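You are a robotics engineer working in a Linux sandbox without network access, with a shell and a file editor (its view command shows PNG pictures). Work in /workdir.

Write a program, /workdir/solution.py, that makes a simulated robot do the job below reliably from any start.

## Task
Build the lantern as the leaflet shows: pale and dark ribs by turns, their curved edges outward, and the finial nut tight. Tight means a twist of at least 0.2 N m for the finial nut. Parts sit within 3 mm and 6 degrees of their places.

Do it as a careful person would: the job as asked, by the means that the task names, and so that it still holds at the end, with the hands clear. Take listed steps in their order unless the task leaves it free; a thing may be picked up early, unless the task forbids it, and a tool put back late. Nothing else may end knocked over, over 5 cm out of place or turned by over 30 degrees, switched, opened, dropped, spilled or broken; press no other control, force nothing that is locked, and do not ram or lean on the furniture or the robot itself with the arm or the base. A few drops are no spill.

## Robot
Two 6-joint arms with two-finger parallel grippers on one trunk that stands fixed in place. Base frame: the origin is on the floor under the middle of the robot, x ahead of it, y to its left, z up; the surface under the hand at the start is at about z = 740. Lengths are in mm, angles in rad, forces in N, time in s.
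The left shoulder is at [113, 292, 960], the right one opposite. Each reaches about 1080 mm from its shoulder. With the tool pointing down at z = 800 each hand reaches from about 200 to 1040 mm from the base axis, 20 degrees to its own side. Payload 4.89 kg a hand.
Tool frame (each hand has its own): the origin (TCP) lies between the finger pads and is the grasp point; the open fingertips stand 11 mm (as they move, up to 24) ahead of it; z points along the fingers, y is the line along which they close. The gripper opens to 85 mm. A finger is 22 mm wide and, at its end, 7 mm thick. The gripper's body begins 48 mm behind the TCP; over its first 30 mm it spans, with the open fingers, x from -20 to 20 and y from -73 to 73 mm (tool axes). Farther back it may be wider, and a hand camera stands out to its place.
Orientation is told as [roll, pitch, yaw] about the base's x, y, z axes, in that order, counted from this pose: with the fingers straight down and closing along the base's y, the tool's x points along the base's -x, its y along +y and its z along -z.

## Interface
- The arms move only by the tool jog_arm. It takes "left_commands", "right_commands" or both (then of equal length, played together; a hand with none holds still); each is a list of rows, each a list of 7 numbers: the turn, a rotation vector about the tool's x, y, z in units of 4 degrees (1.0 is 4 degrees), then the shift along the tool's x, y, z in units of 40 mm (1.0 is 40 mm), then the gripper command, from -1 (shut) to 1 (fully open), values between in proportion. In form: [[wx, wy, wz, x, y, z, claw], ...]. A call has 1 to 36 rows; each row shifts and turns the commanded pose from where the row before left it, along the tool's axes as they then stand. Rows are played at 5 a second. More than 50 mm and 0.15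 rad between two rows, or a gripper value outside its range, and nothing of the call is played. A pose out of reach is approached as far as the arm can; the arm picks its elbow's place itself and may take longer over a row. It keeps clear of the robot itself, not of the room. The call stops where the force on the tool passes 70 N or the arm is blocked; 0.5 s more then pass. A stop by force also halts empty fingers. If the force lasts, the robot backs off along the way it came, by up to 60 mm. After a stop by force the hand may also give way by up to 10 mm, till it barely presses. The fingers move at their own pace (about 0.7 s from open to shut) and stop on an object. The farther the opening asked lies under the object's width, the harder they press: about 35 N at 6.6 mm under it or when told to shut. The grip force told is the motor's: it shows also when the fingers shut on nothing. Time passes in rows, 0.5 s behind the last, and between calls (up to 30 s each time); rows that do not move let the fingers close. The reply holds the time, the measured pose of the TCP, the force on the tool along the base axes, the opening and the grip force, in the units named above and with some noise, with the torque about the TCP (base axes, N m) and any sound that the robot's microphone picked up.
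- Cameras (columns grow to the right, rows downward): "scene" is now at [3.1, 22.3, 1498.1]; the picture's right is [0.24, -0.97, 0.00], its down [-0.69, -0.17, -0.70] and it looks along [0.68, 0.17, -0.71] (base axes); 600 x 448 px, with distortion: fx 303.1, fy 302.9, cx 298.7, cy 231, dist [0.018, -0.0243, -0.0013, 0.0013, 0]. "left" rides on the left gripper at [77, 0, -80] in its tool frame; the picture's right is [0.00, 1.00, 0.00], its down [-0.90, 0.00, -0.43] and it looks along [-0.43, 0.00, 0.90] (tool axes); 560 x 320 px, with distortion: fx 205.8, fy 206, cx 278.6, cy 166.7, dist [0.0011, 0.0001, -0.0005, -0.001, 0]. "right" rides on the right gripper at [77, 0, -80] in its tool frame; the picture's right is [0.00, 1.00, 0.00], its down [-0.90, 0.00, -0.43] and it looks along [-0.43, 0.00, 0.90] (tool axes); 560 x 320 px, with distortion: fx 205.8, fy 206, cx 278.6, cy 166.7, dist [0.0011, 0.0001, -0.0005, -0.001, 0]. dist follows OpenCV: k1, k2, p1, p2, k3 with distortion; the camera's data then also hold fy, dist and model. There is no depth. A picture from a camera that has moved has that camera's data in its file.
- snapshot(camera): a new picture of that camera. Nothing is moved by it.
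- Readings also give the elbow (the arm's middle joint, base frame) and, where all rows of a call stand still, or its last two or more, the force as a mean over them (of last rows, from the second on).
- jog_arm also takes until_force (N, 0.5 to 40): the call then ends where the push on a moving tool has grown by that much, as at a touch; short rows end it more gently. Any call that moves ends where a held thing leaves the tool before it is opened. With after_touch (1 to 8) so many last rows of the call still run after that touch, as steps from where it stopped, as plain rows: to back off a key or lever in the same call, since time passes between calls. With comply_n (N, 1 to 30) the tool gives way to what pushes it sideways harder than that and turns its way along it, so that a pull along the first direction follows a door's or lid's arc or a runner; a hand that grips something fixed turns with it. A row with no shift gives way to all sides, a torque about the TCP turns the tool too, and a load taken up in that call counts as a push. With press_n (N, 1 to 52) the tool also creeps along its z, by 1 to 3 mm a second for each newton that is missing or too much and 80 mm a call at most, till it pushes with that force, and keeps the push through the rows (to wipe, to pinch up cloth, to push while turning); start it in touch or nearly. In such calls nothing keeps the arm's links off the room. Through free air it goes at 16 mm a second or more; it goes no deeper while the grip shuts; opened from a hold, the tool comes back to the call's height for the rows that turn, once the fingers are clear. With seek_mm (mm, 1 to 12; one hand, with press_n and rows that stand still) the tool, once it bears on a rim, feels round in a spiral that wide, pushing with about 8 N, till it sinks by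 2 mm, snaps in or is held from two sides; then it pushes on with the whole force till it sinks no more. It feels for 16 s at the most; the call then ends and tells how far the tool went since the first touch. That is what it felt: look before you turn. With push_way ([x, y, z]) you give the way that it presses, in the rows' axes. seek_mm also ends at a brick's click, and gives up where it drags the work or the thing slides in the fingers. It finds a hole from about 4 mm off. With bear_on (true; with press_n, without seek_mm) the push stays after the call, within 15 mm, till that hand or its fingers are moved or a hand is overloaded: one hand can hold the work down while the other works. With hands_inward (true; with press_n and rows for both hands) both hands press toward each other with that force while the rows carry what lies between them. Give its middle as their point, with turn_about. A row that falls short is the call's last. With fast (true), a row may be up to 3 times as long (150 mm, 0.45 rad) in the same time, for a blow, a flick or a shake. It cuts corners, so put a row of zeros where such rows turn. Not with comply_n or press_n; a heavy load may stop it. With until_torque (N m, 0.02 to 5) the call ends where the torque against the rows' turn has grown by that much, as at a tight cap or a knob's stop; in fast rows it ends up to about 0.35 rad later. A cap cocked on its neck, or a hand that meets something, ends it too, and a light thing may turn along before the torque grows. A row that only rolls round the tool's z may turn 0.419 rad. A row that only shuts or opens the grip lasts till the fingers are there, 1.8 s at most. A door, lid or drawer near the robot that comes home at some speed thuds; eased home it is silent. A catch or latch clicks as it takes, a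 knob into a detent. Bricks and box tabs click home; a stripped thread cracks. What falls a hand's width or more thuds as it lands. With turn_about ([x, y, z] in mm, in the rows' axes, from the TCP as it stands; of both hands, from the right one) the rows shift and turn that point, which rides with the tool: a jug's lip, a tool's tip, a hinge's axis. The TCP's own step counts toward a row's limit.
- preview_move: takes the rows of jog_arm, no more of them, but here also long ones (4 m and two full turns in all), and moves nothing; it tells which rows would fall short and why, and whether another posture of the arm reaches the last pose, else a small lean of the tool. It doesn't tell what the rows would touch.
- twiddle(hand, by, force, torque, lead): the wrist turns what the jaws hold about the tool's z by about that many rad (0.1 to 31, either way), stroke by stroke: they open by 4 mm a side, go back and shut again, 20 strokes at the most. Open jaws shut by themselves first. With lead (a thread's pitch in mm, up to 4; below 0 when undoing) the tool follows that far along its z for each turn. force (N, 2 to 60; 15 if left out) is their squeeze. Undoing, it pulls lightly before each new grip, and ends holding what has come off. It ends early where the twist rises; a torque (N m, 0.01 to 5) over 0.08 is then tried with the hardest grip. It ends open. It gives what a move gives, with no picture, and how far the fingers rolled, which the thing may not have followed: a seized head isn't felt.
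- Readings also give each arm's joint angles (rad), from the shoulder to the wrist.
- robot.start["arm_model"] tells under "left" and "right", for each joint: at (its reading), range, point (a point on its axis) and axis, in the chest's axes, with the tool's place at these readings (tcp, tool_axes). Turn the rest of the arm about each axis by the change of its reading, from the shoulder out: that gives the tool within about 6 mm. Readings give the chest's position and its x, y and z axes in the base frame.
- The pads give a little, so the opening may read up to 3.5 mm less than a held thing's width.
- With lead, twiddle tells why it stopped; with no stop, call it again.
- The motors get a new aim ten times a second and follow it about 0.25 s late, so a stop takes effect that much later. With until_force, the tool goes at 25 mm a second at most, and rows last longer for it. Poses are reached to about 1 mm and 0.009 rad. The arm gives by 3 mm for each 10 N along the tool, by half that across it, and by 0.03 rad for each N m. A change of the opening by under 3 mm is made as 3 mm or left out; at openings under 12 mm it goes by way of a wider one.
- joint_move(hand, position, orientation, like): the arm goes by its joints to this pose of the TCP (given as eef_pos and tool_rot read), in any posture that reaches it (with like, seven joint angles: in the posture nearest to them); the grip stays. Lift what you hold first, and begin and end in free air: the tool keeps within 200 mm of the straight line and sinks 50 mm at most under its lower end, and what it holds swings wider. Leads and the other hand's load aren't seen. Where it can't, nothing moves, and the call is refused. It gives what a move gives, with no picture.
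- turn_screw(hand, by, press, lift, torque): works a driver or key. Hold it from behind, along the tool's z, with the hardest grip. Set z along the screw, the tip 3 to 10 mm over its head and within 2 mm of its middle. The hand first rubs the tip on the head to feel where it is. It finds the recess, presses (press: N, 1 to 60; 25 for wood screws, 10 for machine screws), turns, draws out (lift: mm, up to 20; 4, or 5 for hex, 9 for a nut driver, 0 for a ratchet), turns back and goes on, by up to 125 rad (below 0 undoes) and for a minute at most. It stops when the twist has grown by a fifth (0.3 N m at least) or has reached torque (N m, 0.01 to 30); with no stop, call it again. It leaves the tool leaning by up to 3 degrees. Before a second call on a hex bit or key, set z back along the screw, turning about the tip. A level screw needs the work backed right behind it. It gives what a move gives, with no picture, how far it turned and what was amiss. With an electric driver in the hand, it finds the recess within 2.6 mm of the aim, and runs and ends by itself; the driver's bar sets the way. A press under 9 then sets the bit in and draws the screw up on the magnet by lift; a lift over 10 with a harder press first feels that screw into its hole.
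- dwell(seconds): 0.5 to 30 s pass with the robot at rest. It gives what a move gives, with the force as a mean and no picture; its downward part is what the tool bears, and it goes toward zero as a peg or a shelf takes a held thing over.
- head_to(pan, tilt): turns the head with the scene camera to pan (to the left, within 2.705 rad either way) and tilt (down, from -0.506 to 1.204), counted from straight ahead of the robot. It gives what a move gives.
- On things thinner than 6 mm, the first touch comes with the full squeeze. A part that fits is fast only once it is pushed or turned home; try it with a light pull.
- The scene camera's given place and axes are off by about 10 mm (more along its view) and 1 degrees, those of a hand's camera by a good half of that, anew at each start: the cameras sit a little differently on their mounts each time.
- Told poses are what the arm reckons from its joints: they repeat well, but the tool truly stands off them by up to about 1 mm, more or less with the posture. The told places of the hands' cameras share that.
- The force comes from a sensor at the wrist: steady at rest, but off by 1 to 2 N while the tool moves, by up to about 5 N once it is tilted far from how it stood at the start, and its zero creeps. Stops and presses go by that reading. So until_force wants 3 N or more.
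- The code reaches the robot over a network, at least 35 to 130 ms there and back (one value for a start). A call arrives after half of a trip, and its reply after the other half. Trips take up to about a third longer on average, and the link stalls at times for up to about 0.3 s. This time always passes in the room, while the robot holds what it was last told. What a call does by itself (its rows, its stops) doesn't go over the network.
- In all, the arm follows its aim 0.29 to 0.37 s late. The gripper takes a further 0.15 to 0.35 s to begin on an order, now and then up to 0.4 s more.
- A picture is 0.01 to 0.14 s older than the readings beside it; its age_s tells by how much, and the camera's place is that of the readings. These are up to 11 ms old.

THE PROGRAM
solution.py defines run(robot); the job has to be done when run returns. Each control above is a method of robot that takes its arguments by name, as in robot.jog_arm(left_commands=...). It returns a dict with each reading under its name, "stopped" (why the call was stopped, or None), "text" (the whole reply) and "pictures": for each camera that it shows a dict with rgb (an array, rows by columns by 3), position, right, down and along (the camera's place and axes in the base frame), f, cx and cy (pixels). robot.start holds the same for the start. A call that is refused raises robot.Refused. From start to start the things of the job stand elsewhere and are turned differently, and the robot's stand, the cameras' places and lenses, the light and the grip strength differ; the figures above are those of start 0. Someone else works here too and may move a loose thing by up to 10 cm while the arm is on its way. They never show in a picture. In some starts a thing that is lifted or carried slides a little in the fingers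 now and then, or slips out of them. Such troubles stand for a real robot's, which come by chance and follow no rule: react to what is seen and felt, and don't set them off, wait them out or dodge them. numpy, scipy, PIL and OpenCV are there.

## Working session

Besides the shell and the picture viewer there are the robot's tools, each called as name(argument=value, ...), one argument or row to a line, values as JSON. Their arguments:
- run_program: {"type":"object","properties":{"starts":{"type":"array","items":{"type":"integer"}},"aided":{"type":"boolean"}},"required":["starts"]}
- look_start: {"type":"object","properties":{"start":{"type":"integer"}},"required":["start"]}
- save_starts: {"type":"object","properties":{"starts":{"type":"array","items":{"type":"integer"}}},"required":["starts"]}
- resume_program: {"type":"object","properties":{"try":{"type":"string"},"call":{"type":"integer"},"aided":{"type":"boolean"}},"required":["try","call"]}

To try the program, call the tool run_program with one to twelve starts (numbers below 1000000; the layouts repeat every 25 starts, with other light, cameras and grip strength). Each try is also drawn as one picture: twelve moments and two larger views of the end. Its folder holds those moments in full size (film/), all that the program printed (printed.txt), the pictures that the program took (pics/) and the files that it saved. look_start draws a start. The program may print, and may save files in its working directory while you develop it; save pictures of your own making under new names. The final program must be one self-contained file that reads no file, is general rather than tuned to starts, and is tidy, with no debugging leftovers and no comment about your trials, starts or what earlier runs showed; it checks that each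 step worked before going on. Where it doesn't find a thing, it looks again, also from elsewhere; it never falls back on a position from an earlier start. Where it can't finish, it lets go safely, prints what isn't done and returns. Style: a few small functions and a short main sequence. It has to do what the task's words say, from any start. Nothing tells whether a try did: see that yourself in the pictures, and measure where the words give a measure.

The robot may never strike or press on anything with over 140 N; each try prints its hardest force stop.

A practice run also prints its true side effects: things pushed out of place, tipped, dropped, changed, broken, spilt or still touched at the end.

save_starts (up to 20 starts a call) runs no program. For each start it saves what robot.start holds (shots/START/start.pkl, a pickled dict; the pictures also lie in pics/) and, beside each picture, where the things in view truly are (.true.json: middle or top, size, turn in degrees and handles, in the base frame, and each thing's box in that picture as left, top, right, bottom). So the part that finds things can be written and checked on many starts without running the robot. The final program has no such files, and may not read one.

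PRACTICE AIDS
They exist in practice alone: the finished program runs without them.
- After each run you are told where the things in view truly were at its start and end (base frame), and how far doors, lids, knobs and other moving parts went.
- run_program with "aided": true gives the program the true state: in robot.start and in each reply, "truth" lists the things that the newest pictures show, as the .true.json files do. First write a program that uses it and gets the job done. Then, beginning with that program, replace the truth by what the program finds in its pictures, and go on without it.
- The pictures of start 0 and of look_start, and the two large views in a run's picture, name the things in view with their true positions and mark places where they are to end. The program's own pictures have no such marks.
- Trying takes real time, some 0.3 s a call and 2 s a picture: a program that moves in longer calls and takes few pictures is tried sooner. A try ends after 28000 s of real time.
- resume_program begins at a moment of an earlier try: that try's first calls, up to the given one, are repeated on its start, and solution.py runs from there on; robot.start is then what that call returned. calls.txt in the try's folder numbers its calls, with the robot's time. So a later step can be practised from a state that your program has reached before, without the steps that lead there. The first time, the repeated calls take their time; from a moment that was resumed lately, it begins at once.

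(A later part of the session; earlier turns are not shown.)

```bash
cd /workdir && cat src/c_bench.py
```

```text
# ---------------------------------------------------------------- what is where

class Part:
    """A part, where it was last seen or put, whether that place is sure, and where the fingertips have tried for it."""

    def __init__(self, kind, T, sure=False):
        self.kind, self.pose, self.sure = kind, T, sure
        self.tight, self.mounted, self.upset, self.tried = kind != "nut", False, False, []

    @property
    def middle(self):
        return apply(self.pose, middle_of(self.kind))


class Bench:
    """The kit's board (x along it, y away from the robot, z = 0 on its top) and all that is on and around it."""

    GRID = np.moveaxis(np.mgrid[-500:521:10, -100:471:10, -BOARD_HEIGHT:271:10], 0, -1)

    def __init__(self, board):
        self.foot, self.parts, self.right_hand = up(board, FOOT_HEIGHT), [], []
        self.to_grid, self.to_clutter = inv(board), np.full(self.GRID.shape[:3], 999.0)
        self.place(board)

    def place(self, board):
        self.board = board
        self.flats = [box(board, (-900, -900, -200), (900, 900, -BOARD_HEIGHT)),
                      box(board, (-340, -105, -BOARD_HEIGHT), (340, 175, 0))]
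        self.rim = [box(board, (u, n, -BOARD_HEIGHT), (u + 85, n, 1)) for u in range(-340, 340, 85) for n in (-105, 175)]
        self.fittings = [box(board, (u - 13, -65, 0), (u + 13, 125, 16)) for u in RACKS]
        self.fittings += [box(board @ pose(turn=Z * a * DEG), (66, -10, 0), (74, 10, 16)) for a in (45, 135, 225, 315)]

    def move_foot(self, foot):
        """Takes along what is mounted on the foot. A foot that has moved far has moved with the board."""
        change, self.foot = foot @ inv(self.foot), foot
        with_board = norm((foot - self.board)[:2, 3]) > 5
        for part in self.parts:
            if part.mounted or with_board and self.over_board(part.middle[None]).all():
                part.pose = change @ part.pose
        if with_board:
            self.place(pose((foot - self.board)[:3, 3] * [1, 1, 0]) @ self.board)

    def over_board(self, points):
        return distances(np.c_[points[:, :2], np.tile([self.board[2, 3] - 1, 0], (len(points), 1))], self.flats[1]) < 0

    def surfaces(self):
        return self.flats + [drum(self.foot, 66, -FOOT_HEIGHT, 0)]

    def things(self, but=None):
        parts = [solid for part in self.parts if part is not but for solid in solids_of(part.kind, part.pose)]
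        return [drum(self.foot, ROD_RADIUS, 0, ROD_TOP)] + self.fittings + parts + self.right_hand

    def room(self, balls, things):
        """How far these balls are from these things and from the clutter."""
        cells = (apply(self.to_grid, balls[:, :3]) - self.GRID[0, 0, 0]) / 10
        clutter = ndimage.map_coordinates(self.to_clutter, cells.T, order=0, cval=999) - balls[:, 3]
        return min(clearance(balls, things), clutter.min())

    def carve(self, views):
        """Maps the clutter on the table: columns in which no view sees through to bare wood."""
        wood = seen = False
        for view in views:
            view.ignore(self.things())
            patches = ndimage.label(ndimage.binary_erosion(view.coloured("wood")))[0]
            bare = (patches > 0) * (np.bincount(patches.ravel())[patches] > 3000) * view.free
            pixels = view.project(apply(self.board, self.GRID))
            wood, seen = wood | (lookup(bare, pixels) > 0), seen | view.shows(pixels[:, :, :1])
        ground = np.c_[apply(self.board, self.GRID[:, :, 0].reshape(-1, 3)), np.full(seen.size, 20)]
        known = np.min([distances(ground, solid) for solid in self.flats[1:] + self.things()], 0) < 0
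        filled = np.logical_and.accumulate(~wood & seen & ~known.reshape(seen.shape), 2)
        if filled.any():
            self.to_clutter = ndimage.distance_transform_edt(~filled, 10) - 10

    def screens(self, part):
        """The things that could hide the part. The crown's thin disc is left out, as the part may lie on it."""
        return [solid for solid in self.things(part) if solid[1][2] > DISC_HEIGHT / 2]

    def hide_others(self, part, views):
        """Has the views ignore what stands between them and the part, and the board's dark edge beside a fallen rib."""
        beside = self.rim * ("rib" in part.kind and bool(part.middle[2] < self.board[2, 3] + 2))
        for view in views:
            way = unit((view.eye[:3, 3] - part.middle) * [1, 1, 0.3])
            view.ignore(beside + [solid for solid in self.screens(part) if (inv(solid[0])[:3, 3] - part.middle) @ way > 0])

    def spots(self, spread=1):
        """Points on the table, the board and the lantern."""
        points = apply(self.board, block(np.arange(-400 * spread, 401 * spread, 20), np.arange(-140, 341, 20), [-4])[:, :3])
        crowned = any(part.mounted for part in self.parts if part.kind == "crown")
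        on_lantern = norm((points - self.foot[:3, 3])[:, :2]) < 66
        points[on_lantern, 2] = self.foot[2, 3] + crowned * (SEAT["crown"] + DISC_HEIGHT)
        return points

    def inland(self, point):
        """How far the point lies inside the line beyond which a falling part might leave the table."""
        return apply(inv(self.board), point)[1] + 70

    def is_flat(self, point, radius):
        """Whether the table or the board, and nothing else, lies under a circle round this point."""
        on_board = self.over_board(point + radius * around(12))
        return on_board.all() == on_board.any() and point[2] < self.board[2, 3] + 5

    def free_spots(self, part):
        """Places on the board where the part could be set down, the roomiest first."""
        radius = 66 if "rib" in part.kind else SIZE[part.kind][0]
        points = apply(self.board, block(np.arange(-200, 201, 25), np.arange(-90 + radius, 161 - radius, 25), [0])[:, :3])
        balls = np.c_[points + Z * 15, np.full(len(points), radius)]
        room = np.min([distances(balls, solid) for solid in self.surfaces()[2:] + self.things(part)], 0)
        order = np.argsort(norm(points - SHOULDER) / 10 - np.minimum(room, 50))
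        return points[order[room[order] > 10]]

    def seats(self, part):
        """The poses that the part may take in the lantern."""
        turns = [self.foot @ pose(turn=Z * k * np.pi / 4) for k in range(8)]
        if "rib" in part.kind:
            return self.vacant(part, [T @ pose([SLOT_CIRCLE, 0, -RIB_TAB]) for T in turns[part.kind == "pale rib"::2]])
        seats = [up(T, SEAT[part.kind]) for T in turns]
        return seats + [flipped(part.kind, T) for T in seats if part.kind == "shade"]

    def open_slots(self, rib):
        in_foot = [self.foot @ pose(turn=Z * k * np.pi / 4) @ pose([SLOT_CIRCLE, 0, -RIB_TAB]) for k in range(8)]
        return self.vacant(rib, in_foot + rack_places(self.board))

    def vacant(self, rib, slots):
        others = [other.middle for other in self.parts if other is not rib and "rib" in other.kind]
        return [T for T in slots if norm(others - apply(T, middle_of("rib"))).min() > 15]

    def support(self, part, T):
        """The gap between the part at this pose and what it could rest on; below zero if it would be inside."""
        if "rib" in part.kind and any(norm((T - slot)[:3, 3]) < 8 for slot in self.open_slots(part)):
            return 0
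        return clearance(moved(T, part_balls(part.kind)), self.things(part)[1:] + self.surfaces())

    def seated(self, part):
        return part.tight and any(same_place(part.kind, part.pose, T, 4) for T in self.seats(part))

    def depth(self, kind, T):
        """How far a part at this pose is down in its slot or on the rod."""
        off_axis, height = norm((T - self.foot)[:2, 3]), apply(T, middle_of(kind))[2] - middle_of(kind)[2] - self.foot[2, 3]
        if "rib" in kind:
            return RIB_TAB * (off_axis < 66)
        return ROD_TOP - height if off_axis < SIZE[kind][0] else 0


def rack_places(board):
    return [board @ pose([u, n, 1], Z * np.pi * (u < 0)) for u in RACKS for n in RACK_SLOTS]


def same_place(kind, A, B, within):
    """Whether two poses of a part differ by less than so many mm, and twice as many degrees."""
    D = inv(A) @ B
    turn = norm(turn_of(D)) if "rib" in kind else tilt_of(D[:3, 2])
    return norm(apply(D, middle_of(kind)) - middle_of(kind)) < within and turn < 2 * within * DEG


# ---------------------------------------------------------------- planning grips

# A grip's pose is the tool's in the part's frame. One that is taken askew becomes squared as the part is lifted.
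Grip = namedtuple("Grip", "pose width cost squared", defaults=[None])
APPROACH, LIFT, HOVER, SLIDE, RELEASE, PUSH = 60, 45, 26, 20, 14, 55
LEANS, MOST_LEAN = np.arange(-50, 51, 5) * DEG, 56 * DEG
FINGERTIP_HEIGHTS = {"puck": (2, 6), "ring": (2, 5), "shade": (70,), "crown": (8, 11), "roof": (1.5, 3), "nut": (2, 6)}


def grips_at(floor, width, cost, leans=LEANS, corner=9):
    """Grips that close along the y of the frame floor, with the pads' lowest corner in its xy plane."""
    for lean in leans:
        x = corner * np.clip(lean / 0.45, -1, 1)
        tips = hand_pose(Z * (11 - abs(x)) * abs(np.sin(lean)), 0, lean)
        yield Grip(floor @ tips @ pose([-x, 0, -fingertip(width)]), width, cost)


def on_tab(grip, shoulder):
    """The grip, shifted toward the rib's end until the pads are clear of the shoulder at this height."""
    edge, outward = block([-11], [-3, 0, 3], [shoulder]), Z * np.sign(shoulder - RIB_HEIGHT / 2)
    while clearance(edge, finger_solids(grip.pose, grip.width)) < 1.5:
        grip = grip._replace(pose=pose(outward) @ grip.pose)
    return grip


def rib_grips():
    """Grips on the faces, from an end or a long edge, and grips across the long edges or a tab."""
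    floors = [(frame([x, 0, z], Z * way, X), RIB_THICKNESS, cost)
              for x, z, way, cost in ((0, 97, 1, 0), (9, 98, 1, 2), (11, 103, 1, 5), (0, 27, -1, 4))]
    for side in (1, -1):
        floors += [(frame([3.5 + side * inset, 0, z], X * side, Z), RIB_THICKNESS, cost)
                   for z in (25, 62, 85, 105) for inset, cost in ((-2, 8), (7, 14))]
        for z in (20, 30, 50, 65, 82, 97, 110):
            belly = 21 - 10 * ((z - 65) / 50) ** 2
            floors.append((frame([(belly - 14) / 2, -1.5 * side, z], Y * side, Z), belly + 14, 8 + abs(z - 70) / 5))
        floors += [(frame([0, -1.5 * side, z], Y * side, Z), TAB_WIDTH, 22) for z in (RIB_TAB, RIB_SHOULDER)]
    for floor, width, cost in floors:
        for turn in (0, np.pi):
            for grip in grips_at(floor @ pose(turn=Z * turn), width, cost, corner=9 * (width > RIB_THICKNESS)):
                yield on_tab(grip, floor[2, 3]) if width == TAB_WIDTH else grip


def round_grips(kind):
    width = 2 * (BOSS_RADIUS if kind == "crown" else SIZE[kind][0])
    heights = FINGERTIP_HEIGHTS[kind]
    for turn in np.arange(24) * 15 * DEG:
        spin = pose(turn=Z * turn)
        for cost, height in enumerate(heights):
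            yield from grips_at(up(spin, height), width, 5 * cost, corner=4 if kind == "nut" else 9)
        if kind != "crown":
            yield from grips_at(flipped(kind, spin) @ pose(Z * heights[0]), width, 0, LEANS[::1 if kind == "shade" else 2])
            for along in (Z, -Z):
                yield from grips_at(spin @ frame(middle_of(kind) - 8 * X, X, along), width, 5, [0])


def on_rim(way, side, slant, overlap):
    """A grip on the faces of the crown's disc, from its flat side at this slant, with one finger close past the rim."""
    z, lower = Z * np.sin(slant) - way * np.cos(slant), way * np.sin(slant) + Z * np.cos(slant)
    edge = way * SIZE["crown"][0] + Z * DISC_HEIGHT - lower * (10.5 if slant else DISC_HEIGHT / 2)
    return Grip(frame(edge + z * (overlap - fingertip(DISC_HEIGHT)), z, np.cross(way, Z * side)), DISC_HEIGHT, slant / DEG)


@lru_cache(None)
def grips_of(kind):
    on_rims = [on_rim(way, side, slant * DEG, overlap)._replace(squared=on_rim(way, side, 0, overlap))
               for way in around(24) for side in (1, -1) for slant, overlap in ((12, 16), (24, 13), (35, 9))]
    return list(rib_grips() if "rib" in kind else round_grips(kind)) + on_rims * (kind == "crown")


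@lru_cache(None)
def holds_of(kind):
    """Grips for the right hand, which is level while it holds the part upright."""
    if "rib" in kind:
        return [Grip(frame([3.5 - side * 11, 0, z], X * side, -Z), RIB_THICKNESS, z / 5) for side in (1, -1) for z in (22, 55)]
    radius, height = SIZE[kind]
    if kind == "shade":
        return [Grip(frame(Z * (49 - end * 35) - way * 8, way, -Z * end), 2 * radius, 0) for way in around(8) for end in (1, -1)]
    if kind == "crown":
        return [on_rim(way, side, 0, 18) for way in around(24) for side in (1, -1)]
    return [Grip(frame(middle_of(kind) - way * 17, way, np.cross(way, Z * side)), height, 0)
            for way in around(24) for side in (1, -1)]


def pads_at(T, width):
    return apply(T, [[0, side * width / 2, fingertip(width)] for side in (-1, 1)])


def repeats(T, width, tried):
    """How often the fingertips have already been where this pose and width would put them."""
    return sum(min(norm(pads - pads_at(T, width)[::order]).max() for order in (1, -1)) < 7 for pads in tried)


def release_gap(grip):
    return min(grip.width + RELEASE, WIDE_OPEN)


def strain(T):
    """What speaks against a tool pose: leaning, and a last joint near its limit."""
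    return tilt_of(-T[:3, 2]) / (4 * DEG) + twist_of(T) ** 2


def in_reach(T, rise):
    return tilt_of(-T[:3, 2]) < MOST_LEAN and all(map(reachable, (T, back(T, APPROACH), up(T, rise))))


def room_for(bench, things, T, width, opening, rise):
    """The room that the hand has at T, coming open along its fingers and leaving shut upward, or the other way round."""
    balls = np.vstack([hand_balls([back(T, d) for d in (0, 15, 35, APPROACH)], opening),
                       hand_balls([up(T, h) for h in np.linspace(0, rise, 2 + int(rise / 35))], width)])
    return bench.room(balls, things) if clearance(balls, bench.surfaces()) > -0.3 else -1


def rise_for(bench, kind, T):
    return max(LIFT, bench.depth(kind, T) + HOVER)


def picks(bench, part, at, grips):
    """Those of the grips that can take the part from this pose, with the opening to come with, the best first."""
    found, things, rise = [], bench.things(part), rise_for(bench, part.kind, at)
    for cost, _, grip in sorted((grip.cost + strain(at @ grip.pose), i, grip) for i, grip in enumerate(grips)):
        while found and found[0][0] <= cost:
            yield found.pop(0)[1:]
        T = at @ grip.pose
        for spare, extra in ((20, 0), (9, 10)) if in_reach(T, rise) else ():
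            opening = min(grip.width + spare, WIDE_OPEN)
            room = room_for(bench, things, T, grip.width, opening, rise)
            if room > 1.5 and clearance(hand_balls([T], opening), solids_of(part.kind, at)) > -0.5:
                found.append((cost + extra + max(0, 14 - room), grip, opening))
                found.sort(key=lambda entry: entry[0])
                break
    yield from (entry[1:] for entry in found)


def best_place(bench, part, grip, targets):
    """Of these places for the part, one where the hand can put it with this grip, or None."""
    things = bench.things(part)
    effort = lambda target: strain(target @ grip.pose) + norm(target[:2, 3] - part.pose[:2, 3]) / 20
    for target in sorted(targets, key=effort):
        T, rise = target @ grip.pose, bench.depth(part.kind, target) + HOVER
        if in_reach(T, rise) and room_for(bench, things, T, grip.width, release_gap(grip), rise) > 2.5:
            return target
    return None


def plan_carry(bench, part, at, grips, targets):
    """The best grip and opening that get the part from this pose to one of the targets, and that target."""
    rod, ends = bench.things()[:1], targets[:1] + targets[-1:]
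    suits = lambda T: tilt_of(-T[:3, 2]) < MOST_LEAN and clearance(moved(T, BODY_BALLS), rod) > 5.5
    for grip, opening in picks(bench, part, at, [grip for grip in grips if any(suits(T @ grip.pose) for T in ends)]):
        target = best_place(bench, part, grip, targets)
        if target is not None:
            return grip, opening, target
    return None


def plan_seating(bench, part, at, grips):
    if part.kind == "nut":  # It has to be turned about its axis, and only a flat surface vouches for that.
        square = tilt_of(at[:3, 2]) < DEG and bench.is_flat(at[:3, 3], 16)
        grips = [grip for grip in grips if square and tilt_of(-grip.pose[:3, 2]) < DEG]
    return plan_carry(bench, part, at, grips, bench.seats(part))


def plan_regrip(bench, part, grips):
    """A plan that stands the part on the board, at a spot from which it can be seated."""
    for spot in bench.free_spots(part)[:8] if "rib" not in part.kind else ():
        if plan_seating(bench, part, pose(spot), grips_of(part.kind)):
            shift = pose(spot - bench.foot[:3, 3] - Z * SEAT[part.kind])
            return plan_carry(bench, part, part.pose, grips, [shift @ T for T in bench.seats(part)])
    return None


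def vise_poses(bench):
    """The right hand level over the board, at each roll that its wrist allows."""
    point = apply(bench.board, [140, 30, 260])
    level = frame(point, (point - SHOULDER * [1, -1, 1]) * [1, 1, 0], -Z)
    return [level @ pose(turn=Z * roll * DEG) for roll in range(-135, 136, 15)]


def plan_meeting(bench, kind, grip):
    """The grip and pose in which the right hand can take over a part that the left one holds like this."""
    meetings = [(hold, R, R @ inv(hold.pose) @ grip.pose) for R in vise_poses(bench) for hold in holds_of(kind)]
    for hold, R, T in sorted(meetings, key=lambda meeting: meeting[0].cost + strain(meeting[2]))[:60]:
        other = hand_solids(R, release_gap(hold)) + hand_solids(back(R, 40), release_gap(hold))
        if in_reach(T, 0) and clearance(hand_balls([T, back(T, 30)], release_gap(grip)), other) > 2:
            return hold, R
    return None


def plan_handover(bench, part, grips):
    for grip, opening in picks(bench, part, part.pose, grips):
        if meeting := plan_meeting(bench, part.kind, grip.squared or grip):
            return grip, opening, *meeting
    return None


def pushing_poses(part, point, way):
    """Poses in which the shut fingers stand just behind this point of the part, the handiest first."""
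    solids, fingers = solids_of(part.kind, part.pose), finger_balls(0)
    leans = [(0, 0)] + [(yaw, lean) for yaw in range(0, 360, 30) for lean in (20, 35, 50)]
    poses = [hand_pose(point, yaw * DEG, lean * DEG) @ pose(-Z * fingertip(0), Z * spin * DEG)
             for yaw, lean in leans for spin in (0, 90, 180, 270)]
    for T in sorted(poses, key=strain):
        T = up(T, point[2] - 0.5 - moved(T, fingers)[:, 2].min())
        for behind in (pose(-way * distance) @ T for distance in range(10, 90, 3)):
            if clearance(moved(behind, fingers), solids) > 3:
                yield behind
                break


def plan_push(bench, part):
    """The start and end of a push that gets a part which can't be gripped more into the open."""
    things, balls = bench.things(part), moved(part.pose, part_balls(part.kind))
    points = apply(part.pose, [Z * 5, RIB_HOLE, Z * (RIB_HEIGHT - 5)] if "rib" in part.kind else [middle_of(part.kind)])
    room = lambda balls: bench.room(balls, things + bench.flats[1:] * int(part.middle[2] < bench.board[2, 3]))
    pushes = []
    for point in points:
        near = balls[norm(balls[:, :3] - point) < (45 if "rib" in part.kind else np.inf)]
        for way in around(16):
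            rooms = [room(moved(pose(way * length), near)) for length in (0, 10, 25, PUSH)]
            inland = bench.inland(part.middle + (PUSH - norm(point - part.middle) / 2) * way)
            if inland > -62 and min(rooms) > min(0, rooms[0]) - 3:
                pushes.append((rooms[-1] + room(moved(pose(PUSH * way + Z * 70), near)) / 2 + min(0, inland) / 3, point, way))
    for _, point, way in sorted(pushes, key=lambda push: -push[0]):
        for T in pushing_poses(part, point, way):
            stages = [pose(way * length) @ T for length in (0, PUSH / 2, PUSH)]
            if not repeats(T, 0, part.tried) and all(in_reach(S, LIFT) and room_for(bench, things, S, 0, 0, LIFT) > 1.5 for S in stages):
                return T, stages[-1]
    return None


# ---------------------------------------------------------------- planning paths and views

def lifted(T, height):
    """The pose raised to this height, and drawn in as far as the arm needs."""
    T = up(T, max(0, height - T[2, 3]))
    while spare_reach(T) < 10:
        T = pose(5 * unit((SHOULDER - T[:3, 3]) * [1, 1, 0])) @ T
    return T


def detours(bench, A, B):
    """Ways from A to B: straight, round the lantern away from the table's edge, ever higher, or first aside."""
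    yield [B]
    low = max(A[2, 3], B[2, 3])
    for height in low + np.array([0, 25, 50, 85, 125, 175, 230]):
        a, b = lifted(A, height), lifted(B, height)
        yield [a, b, B]
        steps = between(a, b)
        middle = steps[len(steps) // 2]
        corners = [np.r_[bench.foot[:2, 3] + radius * way[:2], height] for radius in (125, 170) for way in around(12)]
        length = lambda corner: norm(corner - a[:3, 3]) + norm(corner - b[:3, 3]) - 3 * min(0, bench.inland(corner))
        for corner in sorted(corners, key=length)[:8] if height < low + 30 else ():
            yield [a, pose(corner - middle[:3, 3]) @ middle, b, B]
    for aside in (pose(way * distance) @ A for distance in (60, 130) for way in around(8)):
        yield from ([aside, lifted(aside, height), lifted(B, height), B] for height in (low, low + 85))


def clear_path(bench, A, B, gap, part=None, load=()):
    """The first of the detours that keeps the hand and its load well clear of everything."""
    things = bench.things(part) + bench.surfaces()
    room = lambda T: bench.room(hand_balls([T], gap, load), things)
    near_a, near_b = room(A) - 2, room(B) - 2
    for margin in (14, 6, 2):
        need = lambda T: min(margin, near_a + 0.1 * norm((T - A)[:3, 3]), near_b + 0.1 * norm((T - B)[:3, 3]))
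        for path in detours(bench, A, B):
            poses = [T for ends in zip([A] + path, path) for T in between(*ends, 12, 0.08)]
            if all(reachable(T, 2) and room(T) > need(T) for first in range(5) for T in poses[first::5]):
                return path
    raise Trouble("there is no clear way for the hand")


def viewpoint(target, yaw, slant, distance):
    """The tool pose from which the camera has the target in the part of its picture that the fingers leave free."""
    camera = target - distance * hand_pose(target, yaw, slant)[:3, 2]
    return hand_pose(camera, yaw, slant - 12 * DEG) @ pose(-CAMERA)


def hidden_share(points, eye, things):
    rays = points[:, None] + unit(eye - points)[:, None] * np.c_[12:200:6]
    balls = np.c_[rays.reshape(-1, 3), np.full(rays.size // 3, 3)]
    return (np.reshape([distances(balls, solid) for solid in things], (-1, *rays.shape[:2])) < 0).any((0, 2)).mean()


def close_viewpoint(bench, part, now, taken):
    """A free pose with a clear sight of the part, from another side than the camera's places so far, or None."""
    options, things, points = [], bench.things(part)[1:], apply(part.pose, inner_points(part.kind))
    for yaw in np.arange(24) * 15 * DEG:
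        for slant, distance in ((25, 250), (40, 260), (50, 300), (62, 260), (12, 300), (30, 330)):
            T = viewpoint(part.middle, yaw, slant * DEG, distance)
            way = unit(apply(T, CAMERA) - part.middle)
            if reachable(T):
                alike = max([way @ unit(eye - part.middle) - 0.75 for eye in taken] + [0])
                hidden = hidden_share(points, apply(T, CAMERA), things)
                facing = abs(way @ part.pose[:3, 1]) * ("rib" in part.kind)
                options.append((abs(twist_of(T) - twist_of(now)) + 25 * alike + distance / 50 + 12 * hidden - 6 * facing, T))
    for _, T in sorted(options, key=lambda option: option[0]):
        if bench.room(hand_balls([T], WIDE_OPEN, [finger_balls(0)]), bench.things() + bench.surfaces()) > 25:
            return T
    return None
```

```bash
cd /workdir && cat src/d_hand.py src/e_find.py
```

```text
# ---------------------------------------------------------------- the hands

class Hand:
    """One arm, with the part that it holds and its grip on it. The right arm mirrors the left."""

    def __init__(self, robot, side):
        self.robot, self.side = robot, side
        self.mirror = np.diag([1.0, 1 if side == "left" else -1, 1, 1])
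        self.mount = np.eye(4)
        self.part = self.grip = None
        self.read(robot.start)
        self.aim, self.opening = self.tool, WIDE_OPEN

    def read(self, reply):
        reading = lambda name: reply[f"{self.side}_{name}"]
        turn = Rotation.from_euler("xyz", reading("tool_rot")).as_rotvec()
        self.tool = pose(reading("eef_pos"), turn) @ pose(turn=Y * np.pi)
        self.gap, self.squeeze, self.stop = reading("finger_gap"), reading("finger_force"), reply.get("stopped") or ""

    def call(self, control, **arguments):
        try:
            reply = getattr(self.robot, control)(**arguments)
        except self.robot.Refused as refusal:
            self.aim = self.tool
            raise Trouble(f"{control} was refused: {refusal}")
        self.read(reply)
        if self.stop or control == "twiddle" or "out of reach" in reply["text"]:
            self.aim = self.tool
        if self.part:
            self.part.pose = self.tool @ inv(self.grip.pose)
            if "left the tool" in self.stop or self.gap < self.grip.width - 3.5:
                self.part = None
                raise Trouble("it slipped out of the fingers")

    def mirrored(self, T):
        return self.mirror @ T @ self.mirror

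    def play(self, poses, **options):
        """Runs through poses that lie close together. Tells whether nothing stopped it."""
        for first in range(0, len(poses), 36):
            rows = []
            for T in poses[first:first + 36]:
                step, self.aim = inv(self.aim) @ T, T
                rows.append(np.r_[turn_of(step) / (4 * DEG), step[:3, 3] / 40, 2 * self.opening / WIDE_OPEN - 1].tolist())
            self.call("jog_arm", **{f"{self.side}_commands": rows}, **options)
            if self.stop:
                return False
        return True

    def line(self, A, B, step):
        return [self.mirrored(T) for T in between(self.mirrored(A), self.mirrored(B), step)]

    def go(self, *path, step=40):
        """Moves through free air, resting a moment at each corner."""
        goal = path[-1]
        miss = lambda: max(norm((self.tool - goal)[:3, 3]), 100 * norm(turn_of(inv(goal) @ self.tool)))
        free = self.play([T for A, B in zip((self.aim,) + path, path) for T in self.line(A, B, step) + [B]])
        if free and miss() > 2.3:
            free = self.play(self.line(self.aim, goal, step) + [goal] * 2)
        if free and 2.3 < miss() < 20:
            self.aim = self.tool
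            free = self.feel(goal, 15)
        if not free or miss() > 5:
            self.aim = self.tool
            raise Trouble(f"the {self.side} hand was held up")

    def feel(self, T, force, step=4):
        """Moves slowly toward T until it touches something. Tells whether it got there freely."""
        return self.play(self.line(self.aim, T, step), until_force=force)

    def settle(self, T, point):
        """Corrects the aim until this point of the tool's frame is, seen from above, where T puts it."""
        for _ in range(4):
            error = (apply(T, point) - apply(self.tool, point)) * [1, 1, 0]
            if not 0.6 < norm(error) < 3:
                break
            self.play([pose(0.8 * error) @ self.aim])

    def seek(self):
        """Feels round for a hole under the held part and pushes it in."""
        self.play([self.aim] * 3, press_n=8, seek_mm=4, push_way=(-self.tool[2, :3]).tolist())
        self.aim = self.tool

    def open(self, gap):
        self.part, self.opening = None, gap
        self.play([self.aim])

    def shut_on(self, part, grip):
        """Grips the part. The pads centre it between them; the rest of the hand's error stays in the grip."""
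        error = inv(part.pose @ grip.pose) @ self.tool
        self.grip, self.opening, part.sure = grip, 0, False
        self.play([self.aim])
        for _ in range(3):
            if self.squeeze < 10:
                self.play([self.aim] * 2)
        if abs(self.gap - grip.width) > 3.5:
            raise Trouble("the fingers didn't shut on it")
        self.part = part
        self.grip = Grip(grip.pose @ pose(error[:3, 3] * [1, 0, 1], turn_of(error) * Y), self.gap, 0)

    def let_go(self):
        """Opens the fingers and draws the hand back along them."""
        self.open(self.opening or min(self.gap + RELEASE, WIDE_OPEN))
        self.feel(back(self.aim, APPROACH), 15, 15)

    def look(self):
        return View(self.robot.snapshot(camera=self.side)["pictures"][self.side], self.tool, self.gap, self.mount)


def travel(hand, bench, T):
    """Takes the left hand to T, clear of everything even if its load slides down or its fingers shut."""
    load = [finger_balls(gap) for gap in (0, 30, 55) if gap < hand.gap]
    if hand.part:
        balls = moved(inv(hand.grip.pose), part_balls(hand.part.kind))
        load = [balls, moved(pose(-SLIDE * T[2, :3]), balls)]
    hand.go(*clear_path(bench, hand.aim, T, hand.gap, hand.part, load))


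# ---------------------------------------------------------------- finding the kit and its parts

TABLE_HEIGHT = 740
LOOKOUTS = ((600, 280), (700, 480), (720, 60), (450, 280))
SURVEY = ((-150, -30, 180), (-200, 40, 90), (0, 130, 90), (200, 40, 90), (150, -30, 0))  # Board x, y and way of looking.
ALL_TIPS = (0, 30, 60, 90, 120, 150, 180)
LIKELY, PLAIN = 0.35, 0.65
FELT = 0.05  # What it adds to a likeness that the hand has felt the part go down there.


def find_foot(hand):
    """Finds the lantern's foot and calibrates the hand's camera on it."""
    spots = block(np.arange(350, 1101, 20), np.arange(-300, 801, 20), [TABLE_HEIGHT + 16])[:, :3]
    for x, y in LOOKOUTS:
        hand.mount[:] = np.eye(4)
        hand.go(hand_pose([x, y, TABLE_HEIGHT + 360], 0))
        views = [hand.look()]
        poses, scores = search("foot", views, spots, [0], 600)
        if scores[0] < LIKELY:
            continue
        for yaw, slant in ((-135, 15), (-45, 40), (-45, 15), (45, 15), (135, 15)):
            T = viewpoint(poses[0][:3, 3], yaw * DEG, slant * DEG, 310)
            if reachable(T):
                hand.go(T)
                views.append(hand.look())
        poses, _ = search("foot", views, spots[norm(spots - poses[0][:3, 3]) < 50], [0], 50)
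        foot = calibrate(views, levelled("foot", poses[0]))
        if likeness("foot", views, foot)[0] > PLAIN:
            return foot, views
    raise Trouble("the lantern's foot is not to be seen")


def find_kit(hand):
    """Finds the foot, the board by the ribs in its racks, and the loose parts."""
    foot, views = find_foot(hand)
    boards = [foot @ pose(-Z * FOOT_HEIGHT, Z * k * np.pi / 4) for k in range(8)]
    bench = Bench(max((board for board in boards if board[:2, 1] @ foot[:2, 3] > 0),
                      key=lambda board: likeness("dark rib", views, rack_places(board), 2).sum()))
    views += survey_views(hand, bench, 1)
    bench.parts = [Part("dark rib", T, sure=True) for T in rack_places(bench.board)]
    for part in sorted(bench.parts, key=lambda part: darkness(bench, part, views))[:4]:
        part.kind = "pale rib"
    bench.parts += [Part(kind, up(foot, -500)) for kind in ("crown", "puck", "roof", "ring", "nut", "shade")]
    take_stock(bench, views[1:], 1)
    bench.carve(views)
    return bench


def darkness(bench, rib, views):
    bench.hide_others(rib, views)
    points = apply(rib.pose, inner_points(rib.kind))
    return tinted("dark rib", views, points) - tinted("pale rib", views, points)


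def survey_views(hand, bench, spread):
    views = []
    for u, n, way in SURVEY:
        target, yaw = apply(bench.board, [u * spread, n * spread, 0]), turn_of(bench.board)[2] + way * DEG
        options = (viewpoint(target, yaw, slant * DEG, 400) for slant in range(15, 50, 5))
        T = next(filter(reachable, options), None)
        if T is not None:
            with suppress(Trouble):
                travel(hand, bench, T)
                views.append(hand.look())
    return views


def take_stock(bench, views, spread):
    """Checks that the views show each loose part where it should be, and searches them for the others."""
    for part in bench.parts:
        if not part.mounted and (shift_of(bench, part, views) > 4 or likeness(part.kind, views, part.pose)[0] < LIKELY):
            seek_out(bench, part, views, bench.spots(spread))


def shift_of(bench, part, views):
    """How far sideways the views show the part from its known pose; endless if they don't show it there."""
    bench.hide_others(part, views)
    T = fit(part.kind, views, part.pose, (2, 1, 1), (1, 1, 0.1, 1e-4, 1e-4, 1e-4), axes=part.pose[:3, :3].T)
    return norm((T[0] - part.pose)[:2, 3]) if edge_share(MODELS[part.kind], views, T)[0] > 0.9 * LIKELY else np.inf


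def recognise(bench, part, views):
    """Fits the part near its known pose or a place there, whichever way round it is. Gives its likeness."""
    bench.hide_others(part, views)
    places = bench.open_slots(part) if "rib" in part.kind else bench.seats(part)
    starts = [part.pose] + [T for T in places if norm((T - part.pose)[:2, 3]) < 15][:1]
    upright = 0.07 if part.kind in ("puck", "ring", "nut") else 0.03
    best = lambda starts: max((refine(part.kind, views, T) for T in starts), key=lambda fit: fit[1] + upright * fit[0][2, 2])
    T, score = best(doubles(part.kind, best(starts)[0]))
    if LIKELY < score < PLAIN and "rib" not in part.kind:
        ground = np.r_[apply(T, middle_of(part.kind))[:2], apply(T, MODELS[part.kind][:, :3])[:, 2].min()]
        T, score = best([T, *search(part.kind, views, np.vstack([ground, ground + 12 * around(6)]), ALL_TIPS, 150)[0][:3]])
    for seat in [seat for seat in bench.seats(part) if same_place(part.kind, part.pose, seat, 5)][:1]:
        T, score = max((T, score), (seat, likeness(part.kind, views, seat)[0] + FELT), key=lambda fit: fit[1])
    if score > LIKELY:
        part.pose = T
    return score


def seek_out(bench, part, views, spots):
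    """Searches the views for the part, first as it mostly rests, then lying any way. Gives its likeness."""
    others, found = bench.screens(part)[1:], [(0, part.pose)]
    for view in views:
        view.ignore(others + bench.surfaces()[2:] * (part.kind == "crown"))
    usual, tries, hints = (0, 90) if part.kind == "shade" else (0,), 400, [part.pose]
    if "rib" in part.kind:
        usual, tries = (0, 90), 1000
        hints += bench.open_slots(part) + [T for view in views for T in flat_ribs(view, spots)]
    for tips, tries in ((usual, tries), (ALL_TIPS, 2000)):
        found += [(score, T) for T, score in zip(*search(part.kind, views, spots, tips, tries, hints))
                  if -10 < bench.support(part, T) < 6]
        score, T = max(found, key=lambda entry: entry[0])
        if score > (LIKELY + 0.1 if "rib" in part.kind else PLAIN):
            break
    part.pose, part.sure = T, False
    return score


def close_views(hand, bench, part, taken):
    """Two views of the part from different sides, or fewer if the hand can't get to see it."""
    views, eyes = [], [view.eye[:3, 3] for view in taken]
    for _ in range(4):
        T = close_viewpoint(bench, part, hand.aim, eyes) if len(views) < 2 else None
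        if T is None:
            break
        eyes.append(apply(T, CAMERA))
        with suppress(Trouble):
            travel(hand, bench, T)
            views.append(hand.look())
    return views


def look_closer(hand, bench, part, views):
    """Checks a doubtful pose from two more sides."""
    views = views + close_views(hand, bench, part, views)
    recognise(bench, part, views)
    if part.kind == "nut" and part.upset and not bench.right_hand and not bench.depth("nut", part.pose):
        part.pose = nut_lie(views, part.middle)


def find(hand, bench, part):
    """Looks at the part from close by. If it has gone, looks round there, and then all over the table."""
    seen, lost_at = [], part.pose
    for attempt in range(8):
        views = close_views(hand, bench, part, seen[-2:])
        follow_foot(bench, views)
        seen, last = seen + views, part.middle
        if views and (score := recognise(bench, part, views)) > LIKELY:
            if norm(part.middle - last) < 40:
                if not bench.seated(part) and (part.upset or score < PLAIN):
                    look_closer(hand, bench, part, views)
                part.sure = True
                return
        elif attempt % 2 or not views:
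            take_stock(bench, seen[-4:] + survey_views(hand, bench, 0.9 + attempt / 10), 1.5)
        else:
            if attempt:
                part.pose = lost_at
                seen += close_views(hand, bench, part, seen[:2] + seen[-6:])
            spots = bench.spots(1.5)
            seek_out(bench, part, seen[:2] + seen[2:][-4:], spots[norm((spots - lost_at[:3, 3])[:, :2]) < 200])
    part.pose = lost_at
    raise Trouble("it is not to be seen")


def follow_foot(bench, views):
    """Corrects the foot's pose from close views. It has play in its clips, and may have been shoved with the board."""
    views = [view for view in views if norm((view.eye - bench.foot)[:3, 3]) < 380]
    if not views:
        return
    for view in views:
        view.ignore(bench.things()[1:])
    near = fit("foot", views, bench.foot, (2, 1, 1), (0.1, 0.1, 1e-3, 1e-5, 1e-5, 0.01))
    starts = [pose(shift) @ bench.foot for shift in np.vstack([5 * around(3), 15 * around(8), 32 * around(14)])]
    poses = [*near, *fit("foot", views, starts, (3, 2, 2, 1, 1), (30, 30, 1e-3, 1e-5, 1e-5, 0.05))]
    scores = likeness("foot", views, poses)
    best = np.argmax(scores) if scores.max() > 2 * scores[0] else 0
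    if scores[best] > 0.55:
        bench.move_foot(poses[best])


def look_in_hand(hand):
    """Corrects the grip from a picture: the part can shift and turn only along the pads."""
    part = hand.part
    views, starts = [hand.look()], [up(part.pose, -slide) for slide in (0, 5, 10, 15)]
    slack = (5, 1e-3, 5, 1e-5, 1e-5 if part.kind == "nut" else 0.01, 0.05 if part.kind == "crown" else 1e-5)
    poses = fit(part.kind, views, starts, (3, 2, 2, 1, 1), slack, axes=hand.grip.pose[:3, :3])
    scores = likeness(part.kind, views, poses)
    if scores.max() > LIKELY:
        part.pose = poses[np.argmax(scores)]
        hand.grip = hand.grip._replace(pose=inv(part.pose) @ hand.tool)
```

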